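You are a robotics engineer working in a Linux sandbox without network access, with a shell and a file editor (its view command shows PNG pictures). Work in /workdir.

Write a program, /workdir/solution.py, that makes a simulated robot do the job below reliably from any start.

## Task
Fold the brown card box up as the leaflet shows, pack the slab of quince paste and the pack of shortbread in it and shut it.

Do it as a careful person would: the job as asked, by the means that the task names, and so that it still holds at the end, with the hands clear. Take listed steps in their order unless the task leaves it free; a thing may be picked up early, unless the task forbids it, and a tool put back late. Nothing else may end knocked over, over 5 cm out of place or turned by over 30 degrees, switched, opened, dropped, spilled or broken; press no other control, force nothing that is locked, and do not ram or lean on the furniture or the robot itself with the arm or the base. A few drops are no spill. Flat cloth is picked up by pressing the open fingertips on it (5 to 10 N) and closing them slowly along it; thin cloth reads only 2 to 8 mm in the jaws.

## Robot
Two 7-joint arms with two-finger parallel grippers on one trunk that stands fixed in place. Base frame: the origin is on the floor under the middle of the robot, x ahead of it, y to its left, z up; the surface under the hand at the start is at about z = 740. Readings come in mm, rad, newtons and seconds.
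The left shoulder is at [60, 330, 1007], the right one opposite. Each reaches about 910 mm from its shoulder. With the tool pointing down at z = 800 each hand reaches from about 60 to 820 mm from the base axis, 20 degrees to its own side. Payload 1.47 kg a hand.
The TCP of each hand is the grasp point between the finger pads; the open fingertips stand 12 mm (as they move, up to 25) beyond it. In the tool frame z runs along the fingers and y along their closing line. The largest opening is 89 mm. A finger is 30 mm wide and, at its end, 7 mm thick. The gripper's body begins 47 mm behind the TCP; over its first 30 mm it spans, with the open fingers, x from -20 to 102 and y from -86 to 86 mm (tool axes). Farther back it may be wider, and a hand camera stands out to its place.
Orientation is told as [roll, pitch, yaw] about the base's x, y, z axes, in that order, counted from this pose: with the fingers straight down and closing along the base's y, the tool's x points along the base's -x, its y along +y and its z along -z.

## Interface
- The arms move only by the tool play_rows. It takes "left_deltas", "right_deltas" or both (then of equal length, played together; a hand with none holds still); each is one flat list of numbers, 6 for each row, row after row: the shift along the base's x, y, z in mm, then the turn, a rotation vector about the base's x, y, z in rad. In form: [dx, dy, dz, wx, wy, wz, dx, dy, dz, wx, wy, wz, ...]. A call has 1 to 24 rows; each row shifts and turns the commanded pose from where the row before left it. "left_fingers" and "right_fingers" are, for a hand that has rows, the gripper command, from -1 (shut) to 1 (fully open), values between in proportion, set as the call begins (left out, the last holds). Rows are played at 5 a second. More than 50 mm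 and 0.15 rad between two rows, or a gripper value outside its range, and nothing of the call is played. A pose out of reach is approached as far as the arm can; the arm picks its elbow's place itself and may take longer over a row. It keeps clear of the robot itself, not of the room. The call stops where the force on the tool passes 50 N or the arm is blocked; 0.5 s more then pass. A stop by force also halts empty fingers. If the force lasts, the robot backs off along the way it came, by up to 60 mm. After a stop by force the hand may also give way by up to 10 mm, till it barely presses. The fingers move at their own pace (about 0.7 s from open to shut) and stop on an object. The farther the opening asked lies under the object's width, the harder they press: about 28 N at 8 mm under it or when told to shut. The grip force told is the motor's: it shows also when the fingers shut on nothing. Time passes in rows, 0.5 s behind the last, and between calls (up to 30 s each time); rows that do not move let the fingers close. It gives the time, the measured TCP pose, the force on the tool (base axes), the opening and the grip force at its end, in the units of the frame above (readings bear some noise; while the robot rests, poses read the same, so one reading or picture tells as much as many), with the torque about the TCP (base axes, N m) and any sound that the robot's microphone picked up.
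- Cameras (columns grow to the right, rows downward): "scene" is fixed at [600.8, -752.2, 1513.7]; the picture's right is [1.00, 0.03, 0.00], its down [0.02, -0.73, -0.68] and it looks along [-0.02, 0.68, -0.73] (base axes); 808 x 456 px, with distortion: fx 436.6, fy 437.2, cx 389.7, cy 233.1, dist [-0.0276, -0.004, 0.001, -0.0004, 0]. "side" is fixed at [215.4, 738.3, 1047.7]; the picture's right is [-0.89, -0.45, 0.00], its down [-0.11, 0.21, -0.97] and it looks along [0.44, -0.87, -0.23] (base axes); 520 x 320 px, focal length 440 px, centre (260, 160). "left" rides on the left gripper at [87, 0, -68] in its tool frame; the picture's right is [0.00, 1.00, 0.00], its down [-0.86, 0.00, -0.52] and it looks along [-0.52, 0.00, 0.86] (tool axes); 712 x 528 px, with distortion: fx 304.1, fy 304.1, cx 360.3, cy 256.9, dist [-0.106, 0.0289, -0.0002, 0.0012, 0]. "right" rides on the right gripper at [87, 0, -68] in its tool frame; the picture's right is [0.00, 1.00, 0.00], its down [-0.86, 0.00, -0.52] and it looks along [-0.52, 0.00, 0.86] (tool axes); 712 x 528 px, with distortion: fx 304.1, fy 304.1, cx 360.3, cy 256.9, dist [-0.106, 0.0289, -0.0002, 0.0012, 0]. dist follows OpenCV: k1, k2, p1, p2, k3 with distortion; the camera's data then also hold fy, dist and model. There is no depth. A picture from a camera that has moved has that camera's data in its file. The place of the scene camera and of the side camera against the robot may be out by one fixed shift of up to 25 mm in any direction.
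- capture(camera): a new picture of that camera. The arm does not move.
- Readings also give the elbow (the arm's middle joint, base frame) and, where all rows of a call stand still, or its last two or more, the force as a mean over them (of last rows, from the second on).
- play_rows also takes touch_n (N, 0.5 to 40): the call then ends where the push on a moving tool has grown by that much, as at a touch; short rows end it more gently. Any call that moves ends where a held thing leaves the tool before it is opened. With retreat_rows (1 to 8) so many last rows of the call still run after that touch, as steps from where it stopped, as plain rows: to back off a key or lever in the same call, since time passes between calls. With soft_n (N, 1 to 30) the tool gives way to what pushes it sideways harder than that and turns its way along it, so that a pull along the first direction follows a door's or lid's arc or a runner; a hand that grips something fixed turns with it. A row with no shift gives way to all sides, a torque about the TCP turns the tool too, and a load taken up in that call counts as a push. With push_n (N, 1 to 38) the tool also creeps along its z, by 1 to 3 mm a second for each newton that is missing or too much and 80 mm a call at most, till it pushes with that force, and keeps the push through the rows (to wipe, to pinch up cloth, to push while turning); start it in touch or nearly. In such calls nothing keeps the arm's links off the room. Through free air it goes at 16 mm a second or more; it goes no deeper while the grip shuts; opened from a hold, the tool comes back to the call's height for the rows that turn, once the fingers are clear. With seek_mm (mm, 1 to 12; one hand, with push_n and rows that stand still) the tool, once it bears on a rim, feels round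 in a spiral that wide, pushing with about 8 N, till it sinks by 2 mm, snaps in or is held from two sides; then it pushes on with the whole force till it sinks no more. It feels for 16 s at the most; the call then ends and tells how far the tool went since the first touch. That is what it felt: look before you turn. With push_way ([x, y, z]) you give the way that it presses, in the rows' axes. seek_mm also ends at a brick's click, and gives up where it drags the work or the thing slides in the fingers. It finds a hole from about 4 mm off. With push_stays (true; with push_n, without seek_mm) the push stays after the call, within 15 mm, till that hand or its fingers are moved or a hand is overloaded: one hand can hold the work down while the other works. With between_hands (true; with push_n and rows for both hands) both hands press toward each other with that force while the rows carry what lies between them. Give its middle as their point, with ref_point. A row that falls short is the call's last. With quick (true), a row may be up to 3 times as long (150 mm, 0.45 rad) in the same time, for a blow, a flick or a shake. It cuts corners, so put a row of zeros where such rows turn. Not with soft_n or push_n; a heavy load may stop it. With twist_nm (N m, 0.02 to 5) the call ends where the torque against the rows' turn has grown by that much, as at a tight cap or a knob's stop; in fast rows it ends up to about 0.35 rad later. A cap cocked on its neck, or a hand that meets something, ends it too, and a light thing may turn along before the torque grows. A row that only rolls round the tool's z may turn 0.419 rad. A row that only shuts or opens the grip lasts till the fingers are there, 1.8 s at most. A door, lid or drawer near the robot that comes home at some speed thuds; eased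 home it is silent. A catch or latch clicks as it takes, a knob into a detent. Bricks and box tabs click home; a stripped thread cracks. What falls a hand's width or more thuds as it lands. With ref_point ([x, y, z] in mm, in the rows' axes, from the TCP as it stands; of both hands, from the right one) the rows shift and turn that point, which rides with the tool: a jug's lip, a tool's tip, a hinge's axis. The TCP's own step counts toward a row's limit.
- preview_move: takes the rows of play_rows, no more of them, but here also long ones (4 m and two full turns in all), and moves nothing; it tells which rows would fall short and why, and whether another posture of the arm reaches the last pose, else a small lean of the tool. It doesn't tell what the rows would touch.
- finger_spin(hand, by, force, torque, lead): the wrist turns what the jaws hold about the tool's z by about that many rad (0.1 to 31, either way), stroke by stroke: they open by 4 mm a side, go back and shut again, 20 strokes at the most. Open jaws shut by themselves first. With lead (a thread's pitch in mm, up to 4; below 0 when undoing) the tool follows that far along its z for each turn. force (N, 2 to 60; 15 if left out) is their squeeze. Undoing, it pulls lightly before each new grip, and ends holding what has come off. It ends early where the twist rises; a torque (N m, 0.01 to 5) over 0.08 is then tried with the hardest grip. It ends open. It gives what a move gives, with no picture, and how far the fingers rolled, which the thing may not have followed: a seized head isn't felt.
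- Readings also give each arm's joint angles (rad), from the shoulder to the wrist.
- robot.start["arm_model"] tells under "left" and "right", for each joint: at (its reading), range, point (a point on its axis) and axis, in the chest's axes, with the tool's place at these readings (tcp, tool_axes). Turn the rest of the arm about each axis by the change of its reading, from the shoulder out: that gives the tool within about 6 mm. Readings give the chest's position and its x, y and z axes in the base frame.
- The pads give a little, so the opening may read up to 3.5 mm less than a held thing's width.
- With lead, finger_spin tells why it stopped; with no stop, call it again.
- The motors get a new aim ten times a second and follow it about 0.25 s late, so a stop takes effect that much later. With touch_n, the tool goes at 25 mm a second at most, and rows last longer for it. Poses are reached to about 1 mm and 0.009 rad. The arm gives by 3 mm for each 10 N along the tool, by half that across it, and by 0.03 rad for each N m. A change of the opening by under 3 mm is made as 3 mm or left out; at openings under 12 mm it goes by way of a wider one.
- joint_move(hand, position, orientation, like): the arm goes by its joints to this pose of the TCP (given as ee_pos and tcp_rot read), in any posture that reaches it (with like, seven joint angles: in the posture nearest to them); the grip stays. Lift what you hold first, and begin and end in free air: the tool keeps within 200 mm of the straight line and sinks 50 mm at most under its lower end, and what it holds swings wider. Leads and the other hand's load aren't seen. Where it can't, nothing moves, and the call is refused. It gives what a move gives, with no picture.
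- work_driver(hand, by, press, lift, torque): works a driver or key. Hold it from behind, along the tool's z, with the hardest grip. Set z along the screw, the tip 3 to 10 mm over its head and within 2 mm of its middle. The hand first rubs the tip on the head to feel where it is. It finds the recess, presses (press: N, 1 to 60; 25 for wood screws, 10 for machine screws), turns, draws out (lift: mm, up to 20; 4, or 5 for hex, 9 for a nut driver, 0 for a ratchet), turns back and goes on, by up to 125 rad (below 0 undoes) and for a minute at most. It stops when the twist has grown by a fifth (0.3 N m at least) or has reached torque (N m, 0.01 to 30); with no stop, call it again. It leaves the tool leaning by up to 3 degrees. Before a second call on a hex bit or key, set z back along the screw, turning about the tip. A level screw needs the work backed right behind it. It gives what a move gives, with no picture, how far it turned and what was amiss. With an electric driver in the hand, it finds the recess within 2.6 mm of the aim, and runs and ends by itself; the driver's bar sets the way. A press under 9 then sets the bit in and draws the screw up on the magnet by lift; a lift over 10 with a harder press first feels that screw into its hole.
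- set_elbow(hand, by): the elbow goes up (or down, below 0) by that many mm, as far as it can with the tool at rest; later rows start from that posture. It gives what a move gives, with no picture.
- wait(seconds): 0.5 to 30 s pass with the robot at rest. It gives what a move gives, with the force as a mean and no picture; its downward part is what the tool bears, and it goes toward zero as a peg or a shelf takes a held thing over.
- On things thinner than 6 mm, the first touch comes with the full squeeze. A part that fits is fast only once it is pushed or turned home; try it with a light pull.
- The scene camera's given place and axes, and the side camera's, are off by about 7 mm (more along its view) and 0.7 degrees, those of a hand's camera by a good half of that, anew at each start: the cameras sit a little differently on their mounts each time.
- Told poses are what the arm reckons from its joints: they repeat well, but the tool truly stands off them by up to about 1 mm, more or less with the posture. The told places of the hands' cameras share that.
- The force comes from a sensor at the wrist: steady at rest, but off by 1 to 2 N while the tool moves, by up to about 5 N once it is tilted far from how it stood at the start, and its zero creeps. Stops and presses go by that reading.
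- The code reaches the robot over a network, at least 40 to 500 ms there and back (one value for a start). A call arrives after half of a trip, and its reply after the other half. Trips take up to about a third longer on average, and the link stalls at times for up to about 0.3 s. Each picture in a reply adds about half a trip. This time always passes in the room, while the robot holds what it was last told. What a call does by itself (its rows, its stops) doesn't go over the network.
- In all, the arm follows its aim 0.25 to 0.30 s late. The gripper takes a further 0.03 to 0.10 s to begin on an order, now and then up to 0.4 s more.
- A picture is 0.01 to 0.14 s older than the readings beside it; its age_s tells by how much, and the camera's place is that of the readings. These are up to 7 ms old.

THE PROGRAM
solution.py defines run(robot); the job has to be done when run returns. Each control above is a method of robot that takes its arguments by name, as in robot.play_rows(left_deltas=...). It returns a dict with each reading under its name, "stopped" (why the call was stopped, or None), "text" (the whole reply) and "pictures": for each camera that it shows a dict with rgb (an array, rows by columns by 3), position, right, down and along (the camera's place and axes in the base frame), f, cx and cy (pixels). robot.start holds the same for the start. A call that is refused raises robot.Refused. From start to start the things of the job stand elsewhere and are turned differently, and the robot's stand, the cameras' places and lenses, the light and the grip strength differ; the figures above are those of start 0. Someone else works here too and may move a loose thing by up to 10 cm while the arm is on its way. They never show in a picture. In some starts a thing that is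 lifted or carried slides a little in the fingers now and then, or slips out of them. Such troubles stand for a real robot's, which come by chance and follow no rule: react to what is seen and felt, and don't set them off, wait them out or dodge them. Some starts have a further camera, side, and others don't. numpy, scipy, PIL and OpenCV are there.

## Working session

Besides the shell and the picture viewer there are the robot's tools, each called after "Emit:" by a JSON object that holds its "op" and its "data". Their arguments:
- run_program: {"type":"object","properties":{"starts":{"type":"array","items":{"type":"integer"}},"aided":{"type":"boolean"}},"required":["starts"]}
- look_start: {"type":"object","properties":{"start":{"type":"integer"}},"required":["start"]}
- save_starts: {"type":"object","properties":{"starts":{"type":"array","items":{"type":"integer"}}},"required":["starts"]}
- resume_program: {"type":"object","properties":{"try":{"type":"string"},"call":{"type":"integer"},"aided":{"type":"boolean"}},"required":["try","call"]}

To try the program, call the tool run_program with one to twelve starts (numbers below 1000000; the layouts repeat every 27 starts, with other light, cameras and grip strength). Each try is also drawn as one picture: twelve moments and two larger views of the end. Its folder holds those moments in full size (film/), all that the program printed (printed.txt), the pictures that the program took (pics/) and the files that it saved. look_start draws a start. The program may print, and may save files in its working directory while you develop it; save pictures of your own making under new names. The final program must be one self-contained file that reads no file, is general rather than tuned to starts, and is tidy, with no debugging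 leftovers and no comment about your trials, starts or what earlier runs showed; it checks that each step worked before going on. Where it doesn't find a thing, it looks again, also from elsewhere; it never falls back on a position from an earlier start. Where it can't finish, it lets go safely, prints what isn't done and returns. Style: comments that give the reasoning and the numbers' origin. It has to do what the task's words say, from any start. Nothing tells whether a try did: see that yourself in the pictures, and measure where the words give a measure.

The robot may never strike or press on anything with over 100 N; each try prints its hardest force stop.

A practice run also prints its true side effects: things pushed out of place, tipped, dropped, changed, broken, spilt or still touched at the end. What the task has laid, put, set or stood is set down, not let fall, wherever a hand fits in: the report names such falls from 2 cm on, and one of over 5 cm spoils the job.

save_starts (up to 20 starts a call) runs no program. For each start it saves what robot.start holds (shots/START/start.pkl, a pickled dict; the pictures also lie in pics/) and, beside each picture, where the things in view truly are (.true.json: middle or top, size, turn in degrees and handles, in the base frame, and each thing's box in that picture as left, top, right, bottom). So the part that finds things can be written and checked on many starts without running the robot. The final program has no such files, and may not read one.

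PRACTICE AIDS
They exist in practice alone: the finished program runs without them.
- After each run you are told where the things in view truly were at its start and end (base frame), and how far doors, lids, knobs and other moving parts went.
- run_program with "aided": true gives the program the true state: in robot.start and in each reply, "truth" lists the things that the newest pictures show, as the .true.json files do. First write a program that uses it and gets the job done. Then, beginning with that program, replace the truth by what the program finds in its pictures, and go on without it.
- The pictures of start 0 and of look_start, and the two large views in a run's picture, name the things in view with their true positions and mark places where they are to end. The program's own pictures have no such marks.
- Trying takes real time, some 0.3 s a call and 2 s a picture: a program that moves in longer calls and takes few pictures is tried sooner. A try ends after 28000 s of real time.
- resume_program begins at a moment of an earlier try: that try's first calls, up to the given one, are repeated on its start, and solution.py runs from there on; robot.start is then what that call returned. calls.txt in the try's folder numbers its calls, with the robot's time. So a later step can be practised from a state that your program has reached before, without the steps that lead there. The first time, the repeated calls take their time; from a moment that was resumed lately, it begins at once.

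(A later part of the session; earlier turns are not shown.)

View /workdir/pics/scenes0.png

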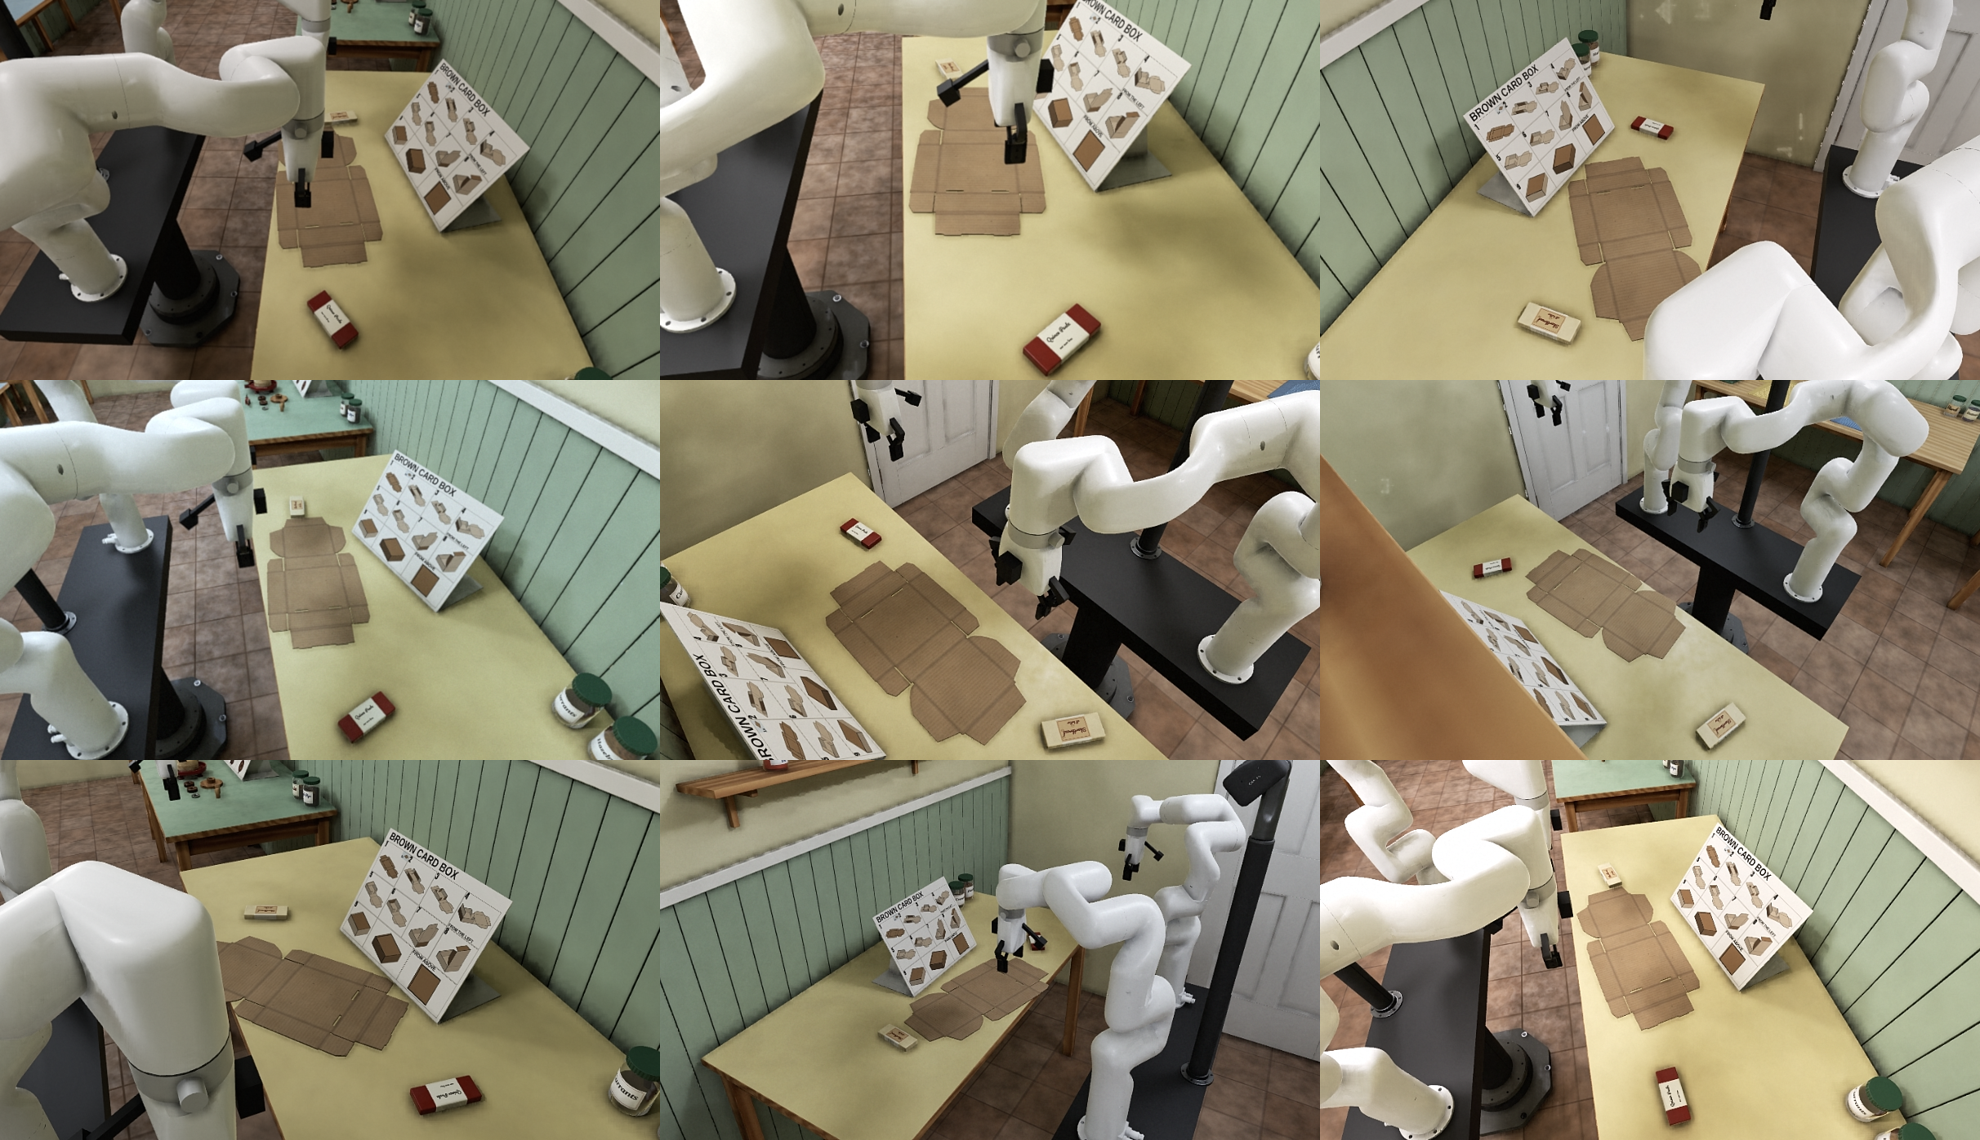

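View /workdir/pics/scenes1.png

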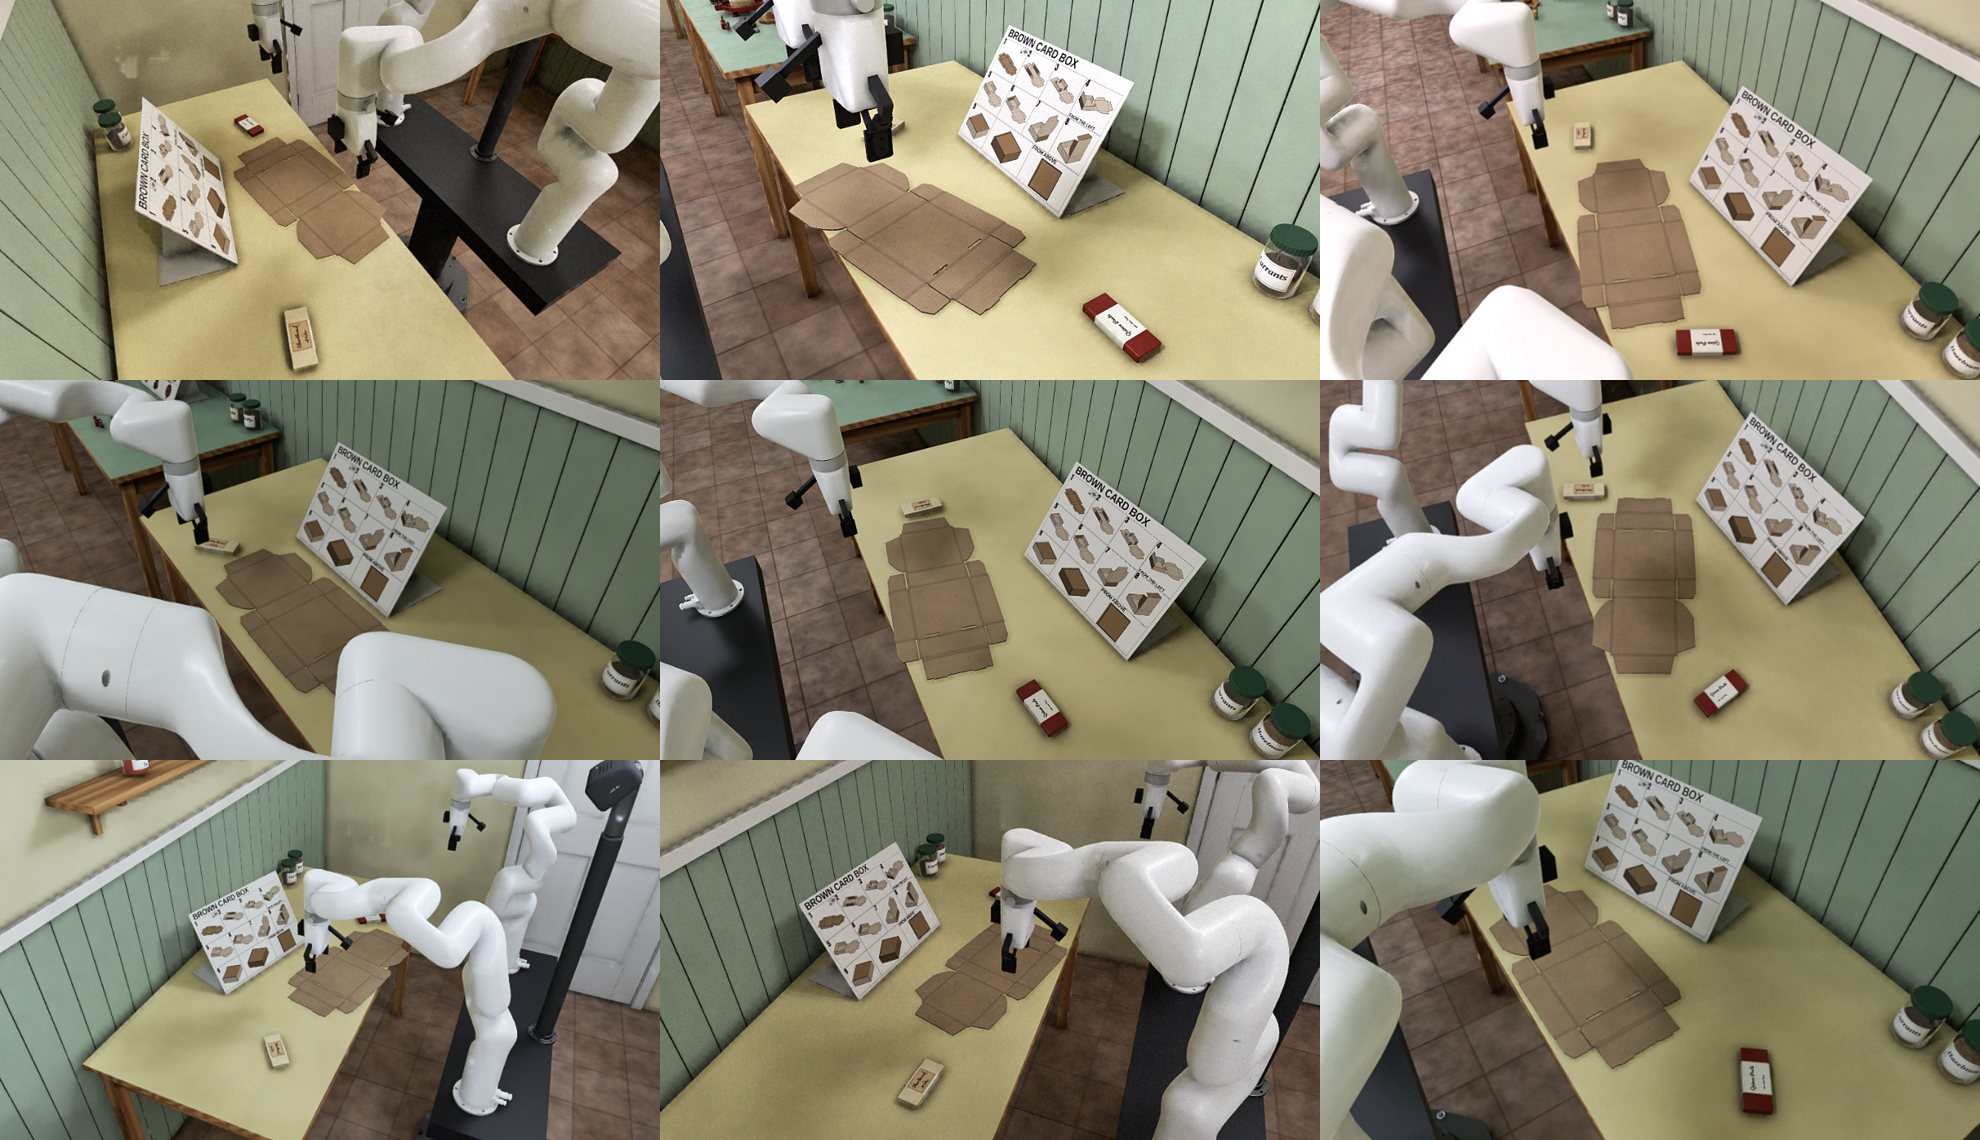

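View /workdir/pics/scenes2.png

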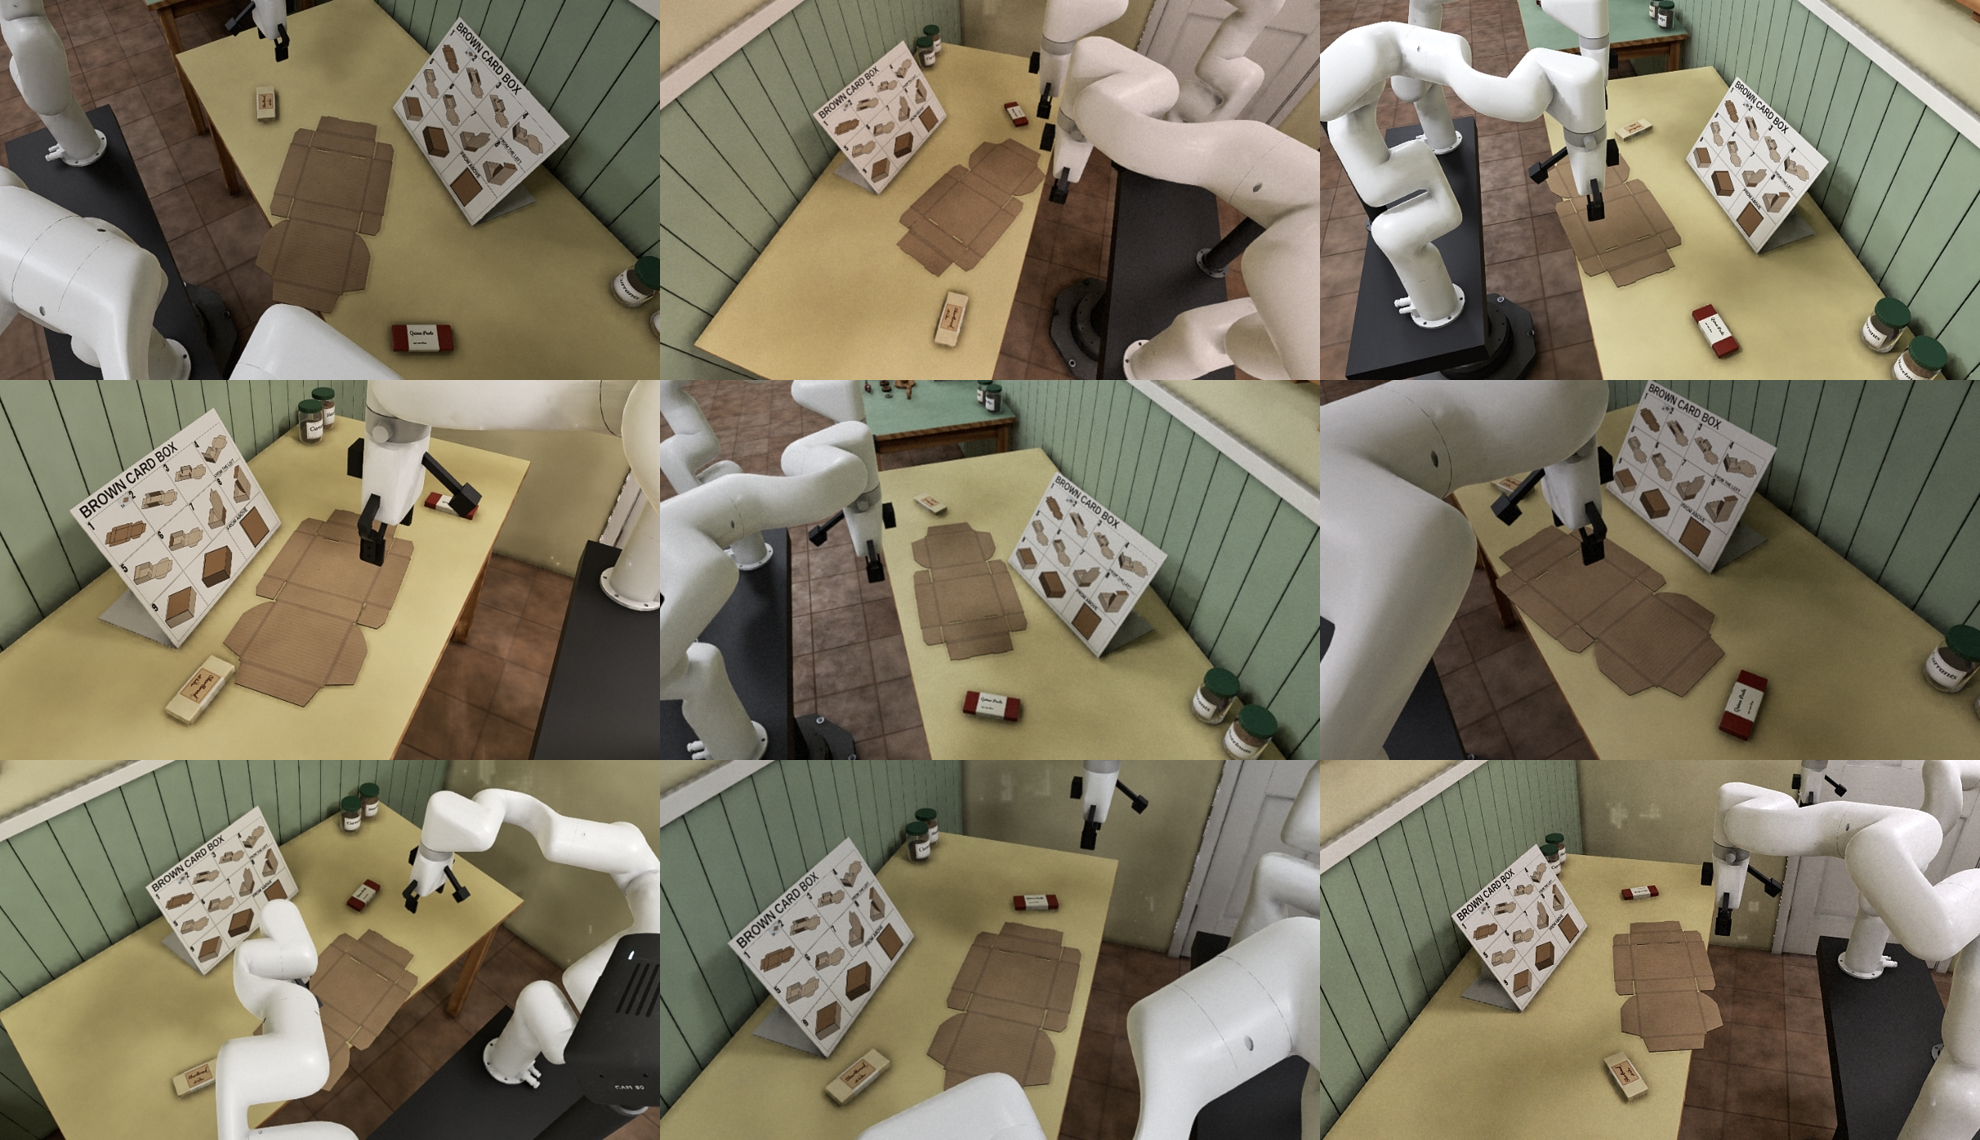

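```bash
cd /workdir; cat > solution.py <<'E'
import numpy as np, time
from scipy.spatial.transform import Rotation as Rot
R0=np.diag([-1.,1,-1])
def run(robot):
    st={h:[np.array(robot.start[h+'_ee_pos']),Rot.from_euler('xyz',robot.start[h+'_tcp_rot']).as_matrix()] for h in('left','right')}
    def go(h,p,eul):
        p=np.array(p,float);R=Rot.from_euler('xyz',eul).as_matrix()
        dp=p-st[h][0];w=Rot.from_matrix(R@st[h][1].T).as_rotvec()
        n=int(max(1,np.ceil(np.linalg.norm(dp)/30),np.ceil(np.linalg.norm(w)/.1)))
        r=robot.play_rows(**{h+'_deltas':list(np.r_[dp/n,w/n])*n})
        st[h]=[p,R]
        print(r['text']); print(list(r.keys()), list(r['pictures']))
        return r
    go('left',[450,400,1050],[0,0,0])
    go('right',[640,-60,1080],[0,-0.4,0])
    r=robot.capture(camera='right'); print(r['text'])
    go('right',[720,-60,1050],[0,-0.35,0])
    robot.capture(camera='right')
    go('right',[640,-60,960],[0,0.54,0])
    robot.capture(camera='right')
    go('right',[620,-180,850],[0,0.54,0])
    robot.capture(camera='right')
    go('right',[580,100,880],[0,0.54,0])
    robot.capture(camera='right')
    robot.capture(camera='scene')
E
```

```text
(no output)
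```

Emit:
{"op": "run_program", "data": {"starts": [0], "aided": true}}

```text
start 0: the program ran to its end; ended at 14 s after 12 calls; force stops 0; side effects: none; picture: runs/003_start0/film.png
truly, at the start (base frame, mm): brown card box middle [608.0, -78.0, 741.0], turned 7.0 degrees; slab of quince paste middle [622.0, -420.0, 748.0], turned -53.0 degrees; brown card box inside top [608.0, -76.0, 743.0], turned 7.0 degrees; pack of shortbread middle [656.0, 320.0, 748.0], turned -168.0 degrees; brown card box lid middle [580.0, 144.0, 741.0], turned to 0.0 degrees (shut 90.0, open 0.0); brown card box lid flap middle [567.0, 247.0, 741.0], turned to 0.0 degrees (shut 90.0, open 0.0); brown card box left lid wing middle [477.0, 134.0, 741.0], turned to 0.0 degrees (shut 90.0, open 0.0); brown card box right lid wing middle [682.0, 160.0, 741.0], turned to 0.0 degrees (shut 90.0, open 0.0); brown card box inner wall middle [630.0, -252.0, 741.0], turned to -0.0 degrees (shut 90.0, open 0.0); brown card box left front ear middle [509.0, -204.0, 741.0], turned to -0.0 degrees (shut 90.0, open 0.0); brown card box wall top middle [626.0, -222.0, 741.0], turned to -0.0 degrees (shut 90.0, open 0.0); brown card box front wall middle [622.0, -191.0, 741.0], turned to -0.0 degrees (shut 90.0, open 0.0); brown card box back wall middle [594.0, 36.0, 741.0], turned to -0.0 degrees (shut 90.0, open 0.0); brown card box left back ear middle [481.0, 19.0, 741.0], turned to 0.0 degrees (shut 90.0, open 0.0); brown card box right back ear middle [707.0, 48.0, 741.0], turned to 0.0 degrees (shut 90.0, open 0.0); brown card box left side middle [495.0, -92.0, 741.0], turned to -0.0 degrees (shut 90.0, open 0.0)
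truly, at the end (base frame, mm): brown card box middle [608.0, -78.0, 741.0], turned 7.0 degrees; slab of quince paste middle [622.0, -420.0, 748.0], turned -53.0 degrees; brown card box inside top [608.0, -76.0, 743.0], turned 7.0 degrees; pack of shortbread middle [656.0, 320.0, 748.0], turned -168.0 degrees; brown card box lid middle [580.0, 144.0, 741.0], turned to 0.0 degrees (shut 90.0, open 0.0); brown card box back wall middle [594.0, 36.0, 741.0], turned to -0.0 degrees (shut 90.0, open 0.0); brown card box right lid wing middle [682.0, 160.0, 741.0], turned to 0.0 degrees (shut 90.0, open 0.0); brown card box right back ear middle [707.0, 48.0, 741.0], turned to 0.0 degrees (shut 90.0, open 0.0); brown card box left lid wing middle [477.0, 134.0, 741.0], turned to 0.0 degrees (shut 90.0, open 0.0); brown card box lid flap middle [567.0, 247.0, 741.0], turned to 0.0 degrees (shut 90.0, open 0.0); brown card box left back ear middle [481.0, 19.0, 741.0], turned to 0.0 degrees (shut 90.0, open 0.0); brown card box right side middle [721.0, -64.0, 741.0], turned to -0.0 degrees (shut 90.0, open 0.0); brown card box left side middle [495.0, -92.0, 741.0], turned to -0.0 degrees (shut 90.0, open 0.0); leaflet middle [956.0, 49.0, 873.0], turned -76.0 degrees; brown card box front wall middle [622.0, -191.0, 741.0], turned to -0.0 degrees (shut 90.0, open 0.0); brown card box right front ear middle [735.0, -175.0, 741.0], turned to -0.0 degrees (shut 90.0, open 0.0)
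truly, parts that move: brown card box lid turns from 90 (shut) to 0 (open) degrees: 0 at the start, 0 to 0 on the way, 0 at the end; brown card box lid flap turns from 90 (shut) to 0 (open) degrees: 0 at the start, 0 to 0 on the way, 0 at the end; brown card box left lid wing turns from 90 (shut) to 0 (open) degrees: 0 at the start, 0 to 0 on the way, 0 at the end; brown card box right lid wing turns from 90 (shut) to 0 (open) degrees: 0 at the start, 0 to 0 on the way, 0 at the end; brown card box inner wall turns from 90 (shut) to 0 (open) degrees: -0 at the start, -0 to -0 on the way, -0 at the end; brown card box left front ear turns from 90 (shut) to 0 (open) degrees: -0 at the start, -0 to -0 on the way, -0 at the end; brown card box wall top turns from 90 (shut) to 0 (open) degrees: -0 at the start, -0 to -0 on the way, -0 at the end; brown card box front wall turns from 90 (shut) to 0 (open) degrees: -0 at the start, -0 to -0 on the way, -0 at the end
, 'right_elbow', 'right hand out of reach, approached as far as the arm can', "right joints allow a turn about the tool's z of", 'chest position', 'chest axes', 'truth', 'pictures'] []
time: 10.1
left_ee_pos: [450.1, 399.8, 1049.3]
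left_tcp_rot: [0.0, 0.002, 0.0]
left_ft_force: [-0.2, -0.2, 0.0]
left_moment: [0.03, -0.02, 0.0]
left_width: 88.8
left_finger_force: 0.1
left_joint angles: [0.744, -0.412, -0.764, 2.082, -0.286, 1.374, -3.06]
left_elbow: [23.9, 412.8, 1290.9]
right_ee_pos: [675.4, -179.7, 913.9]
right_tcp_rot: [-0.002, -0.084, 0.0]
right_ft_force: [0.0, -0.2, 0.0]
right_moment: [0.02, 0.0, 0.0]
right_width: 88.8
right_finger_force: 0.1
right_joint angles: [-0.536, 0.962, 1.264, 1.414, -0.97, 1.353, -2.403]
right_elbow: [299.8, -414.0, 1161.9]
right joints allow a turn about the tool's z of: [5.934, -0.698]
chest position: [-0.1, -0.2, 1006.9]
chest axes: [[1.0, -0.0001, 0.0], [0.0001, 1.0, 0.0], [0.0, 0.0, 1.0]]
['stopped', 'text', 'time', 'left_ee_pos', 'left_tcp_rot', 'left_ft_force', 'left_moment', 'left_width', 'left_finger_force', 'left_joint angles', 'left_elbow', 'right_ee_pos', 'right_tcp_rot', 'right_ft_force', 'right_moment', 'right_width', 'right_finger_force', 'right_joint angles', 'right_elbow', "right joints allow a turn about the tool's z of", 'chest position', 'chest axes', 'truth', 'pictures'] []
time: 13.4
left_ee_pos: [450.0, 399.9, 1049.4]
left_tcp_rot: [0.0, 0.0, 0.0]
left_ft_force: [-0.2, 0.0, 0.0]
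left_moment: [0.0, -0.03, 0.0]
left_width: 88.8
left_finger_force: 0.1
left_joint angles: [0.744, -0.412, -0.763, 2.082, -0.286, 1.374, -3.06]
left_elbow: [23.9, 412.8, 1290.9]
right_ee_pos: [633.2, 99.1, 943.0]
right_tcp_rot: [-0.002, -0.087, 0.0]
right_ft_force: [-0.3, -0.2, 0.2]
right_moment: [0.03, -0.03, 0.01]
right_width: 88.8
right_finger_force: 0.0
right_joint angles: [0.508, 1.206, 0.993, 0.363, -0.979, 1.665, -2.337]
right_elbow: [286.9, -154.1, 1085.2]
right joints allow a turn about the tool's z of: [0.0, 0.0]
chest position: [-0.2, -0.1, 1006.9]
chest axes: [[1.0, 0.0, 0.0001], [0.0, 1.0, 0.0], [-0.0001, 0.0, 1.0]]
['stopped', 'text', 'time', 'left_ee_pos', 'left_tcp_rot', 'left_ft_force', 'left_moment', 'left_width', 'left_finger_force', 'left_joint angles', 'left_elbow', 'right_ee_pos', 'right_tcp_rot', 'right_ft_force', 'right_moment', 'right_width', 'right_finger_force', 'right_joint angles', 'right_elbow', "right joints allow a turn about the tool's z of", 'chest position', 'chest axes', 'truth', 'pictures'] []
```

```bash
cd /workdir; ls -R runs/003_start0; cat runs/003_start0/calls.txt | cut -c1-300; grep -v "^\[" runs/003_start0/printed.txt | grep -iE "right_ee|right_tcp|reach|allow|time"
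```

```text
runs/003_start0:
calls.txt
film
film.png
pics
printed.txt
solution.py

runs/003_start0/film:
00_0s.png
01_0s.png
02_6s.png
03_6s.png
04_6s.png
05_13s.png
06_13s.png
07_14s.png
08_14s.png
09_14s.png
10_14s.png
11_14s.png

runs/003_start0/pics:
000_left.json
000_left.png
000_right.json
000_right.png
000_scene.json
000_scene.png
000_side.json
000_side.png
003_right.json
003_right.png
006_right.json
006_right.png
008_right.json
008_right.png
010_right.json
010_right.png
013_right.json
013_right.png
014_scene.json
014_scene.png
1 2.5 s play_rows
2 4.7 s play_rows
3 4.9 s capture
4 6.3 s play_rows
5 6.5 s capture
6 7.8 s play_rows
7 7.9 s capture
8 10.1 s play_rows
9 10.2 s capture
10 13.4 s play_rows
11 13.6 s capture
12 13.8 s capture
time: 2.5
right_ee_pos: [558.2, -260.0, 1001.5]
right_tcp_rot: [0.0, 0.0, 0.0]
left joints allow a turn about the tool's z of: [0.698, -6.283]
time: 4.7
right_ee_pos: [640.3, -60.4, 1079.6]
right_tcp_rot: [0.002, -0.395, 0.0]
right joints allow a turn about the tool's z of: [5.585, -0.873]
time: 6.3
right_ee_pos: [720.1, -60.6, 1050.1]
right_tcp_rot: [0.002, -0.351, -0.003]
right joints allow a turn about the tool's z of: [5.585, -0.698]
time: 7.8
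right_ee_pos: [695.7, -59.6, 1023.2]
right_tcp_rot: [0.004, -0.086, -0.002]
right hand out of reach, approached as far as the arm can: row 3 (row 3: the arm is stretched; short by 4.0 mm and 0.035 rad)
right joints allow a turn about the tool's z of: [5.76, -0.349]
time: 10.1
right_ee_pos: [675.4, -179.7, 913.9]
right_tcp_rot: [-0.002, -0.084, 0.0]
right joints allow a turn about the tool's z of: [5.934, -0.698]
time: 13.4
right_ee_pos: [633.2, 99.1, 943.0]
right_tcp_rot: [-0.002, -0.087, 0.0]
right joints allow a turn about the tool's z of: [0.0, 0.0]
```

View /workdir/runs/003_start0/film.png

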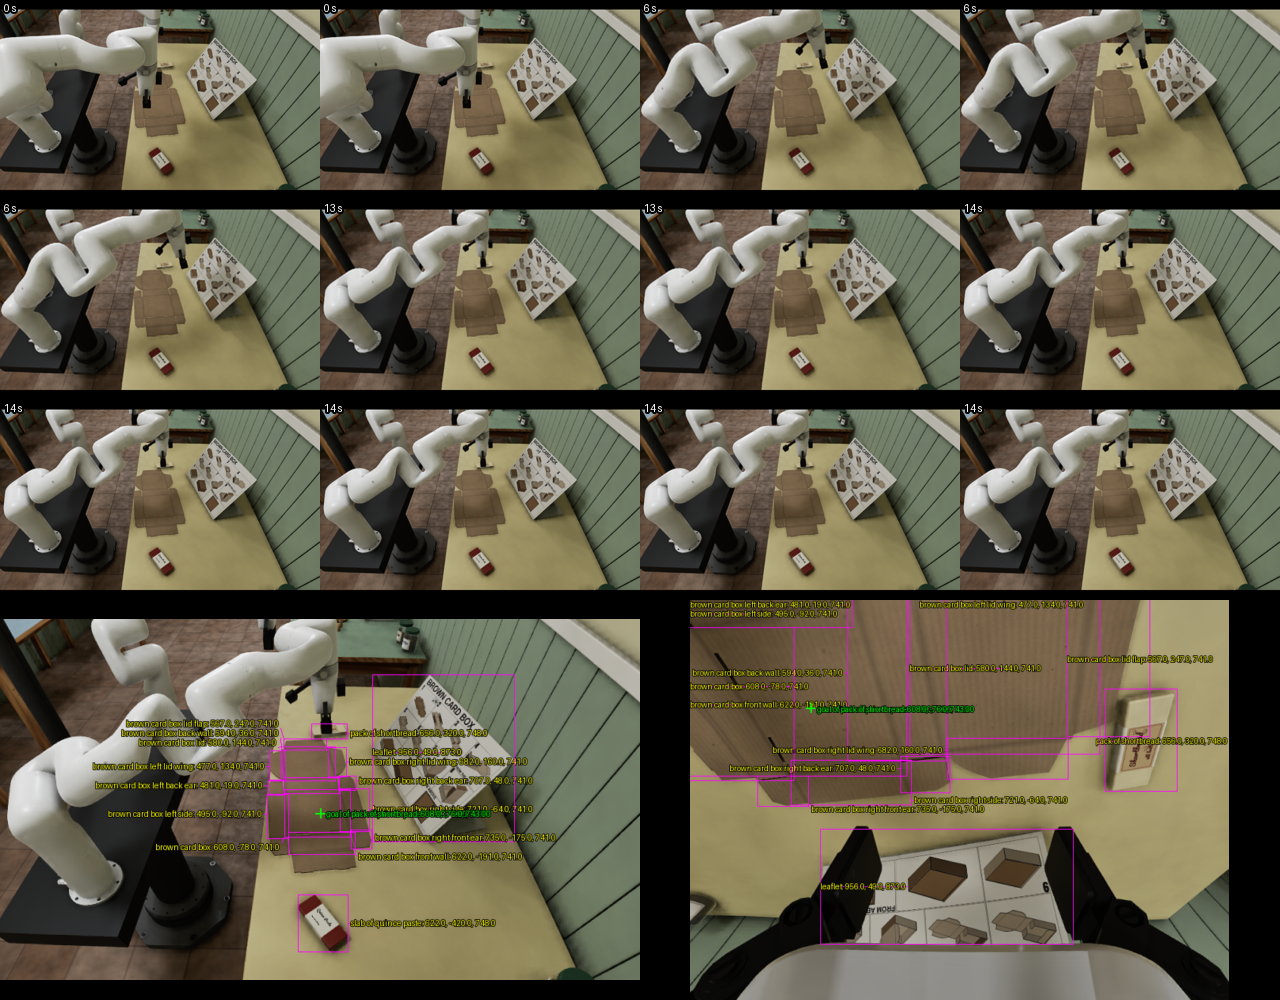

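```bash
cd /workdir; python3 -c "
from PIL import Image
for n in ['003','006']:
    im=Image.open(f'runs/003_start0/pics/{n}_right.png').rotate(180); im.resize((1424,1056),Image.LANCZOS).save(f'pics/leaf{n}.png')
"
```

```text
(no output)
```

View /workdir/pics/leaf006.png

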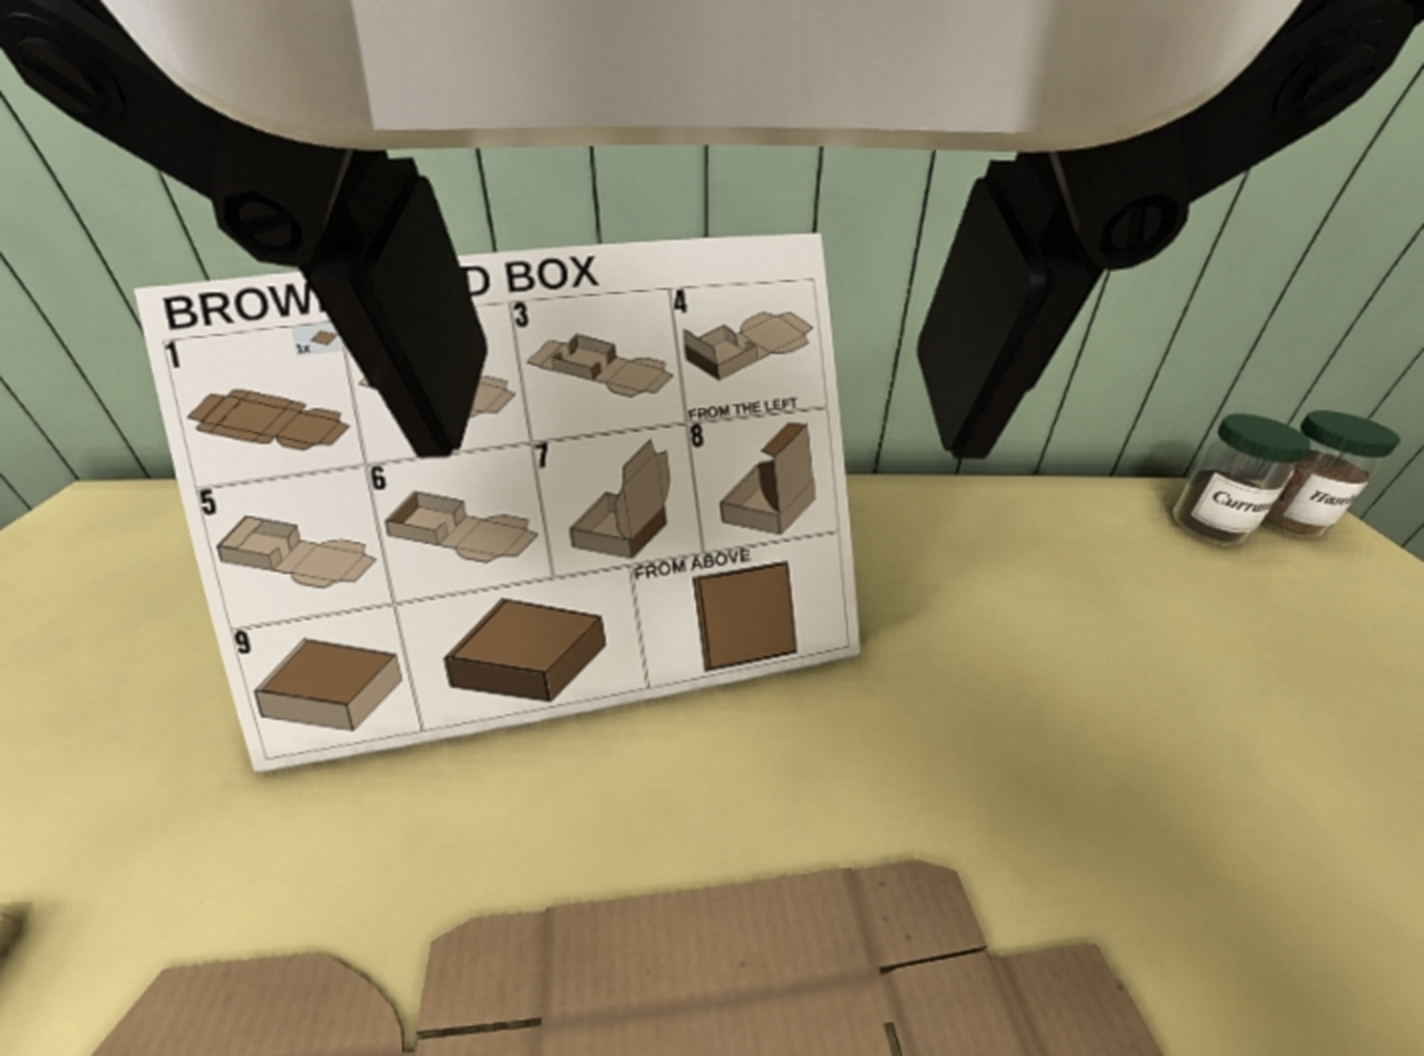

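```bash
cd /workdir; python3 -c "import mujoco" ; pip list 2>/dev/null | head -40; which gcc g++ cc; cat > geo.py <<'E'
import json,glob,pickle,numpy as np,collections
acc=collections.defaultdict(list)
for s in range(27):
    T={}
    for f in glob.glob(f'shots/{s}/pics/*.true.json'):
        for t in json.load(open(f))['things']: T[t['name']]=t
    b=T['brown card box'];c=np.array(b['centre'][:2])
    far=[T[k]['centre'][:2] for k in T if k in('brown card box lid flap','brown card box lid')][0]
    d=np.array(far)-c;a=np.arctan2(d[1],d[0])-np.pi/2
    R=np.array([[np.cos(a),-np.sin(a)],[np.sin(a),np.cos(a)]])
    for k,t in T.items():
        if 'pivot' in t:
            acc[k].append(np.r_[(t['centre'][:2]-c)@R,(t['pivot'][:2]-c)@R,(t['handles'][0][:2]-c)@R if 'handles' in t else [0,0]])
    L=T.get('leaflet'); print(s,np.round(np.degrees(a),1),L and (L['centre'],L['size'],L['yaw'],L['tilt'],L['foot_top_z']))
for k,v in acc.items(): print(k[15:].ljust(18),len(v),np.round(np.mean(v,0),1),np.round(np.std(v,0).max(),1))
E
python3 geo.py
```

```text
0 7.2 None
1 -7.0 Nonewhich: no gcc in (/usr/local/sbin:/usr/local/bin:/usr/sbin:/usr/bin:/sbin:/bin)
which: no g++ in (/usr/local/sbin:/usr/local/bin:/usr/sbin:/usr/bin:/sbin:/bin)
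which: no cc in (/usr/local/sbin:/usr/local/bin:/usr/sbin:/usr/bin:/sbin:/bin)
Traceback (most recent call last):
  File "/workdir/geo.py", line 8, in <module>
    far=[T[k]['centre'][:2] for k in T if k in('brown card box lid flap','brown card box lid')][0]
        ~~~~~~~~~~~~~~~~~~~~~~~~~~~~~~~~~~~~~~~~~~~~~~~~~~~~~~~~~~~~~~~~~~~~~~~~~~~~~~~~~~~~~~~^^^
IndexError: list index out of range
```

```bash
cd /workdir; cat > vis.py <<'E'
import json,numpy as np,cv2
from PIL import Image
def load(path):
    p=json.load(open(path[:-4]+'.json')); p['rgb']=np.array(Image.open(path).convert('RGB'))
    for k in('position','right','down','along'): p[k]=np.array(p[k],float)
    return p
def project(p,X):
    d=X-p['position'];z=d@p['along'];x=d@p['right']/z;y=d@p['down']/z
    k1,k2,p1,p2,k3=p.get('dist',[0]*5);r=x*x+y*y;g=1+r*(k1+r*(k2+r*k3))
    return np.stack([p['cx']+p['f']*(x*g+2*p1*x*y+p2*(r+2*x*x)),p['cy']+p.get('fy',p['f'])*(y*g+p1*(r+2*y*y)+2*p2*x*y)],-1)
def rect(p,c,yaw,ur,vr,z=743,s=3):
    u=np.arange(ur[0],ur[1],1/s);v=np.arange(vr[0],vr[1],1/s)
    V,U=np.meshgrid(v,u);a=np.radians(yaw)
    X=np.stack([c[0]+U*np.cos(a)-V*np.sin(a),c[1]+U*np.sin(a)+V*np.cos(a),0*U+z],-1)
    q=project(p,X).astype('f4')
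    return cv2.remap(p['rgb'],q[...,0],q[...,1],cv2.INTER_CUBIC)
E
python3 -c "
from vis import *
ims=[]
for f in ['runs/003_start0/pics/010_right.png','runs/003_start0/pics/013_right.png']:
    im=rect(load(f),[608,-78],7.2,(-60,160),(-220,370),s=3)
    for v in range(-200,370,50): cv2.putText(im,str(v),((v+220)*3,12),0,.5,(0,0,255)); cv2.line(im,((v+220)*3,0),((v+220)*3,25),(0,0,255))
    for u in range(-50,160,50): cv2.putText(im,str(u),(0,(u+60)*3),0,.5,(0,0,255)); cv2.line(im,(0,(u+60)*3),(25,(u+60)*3),(0,0,255))
    ims.append(im)
Image.fromarray(np.vstack(ims)).save('pics/rect.png')
"
```

```text
(no output)
```

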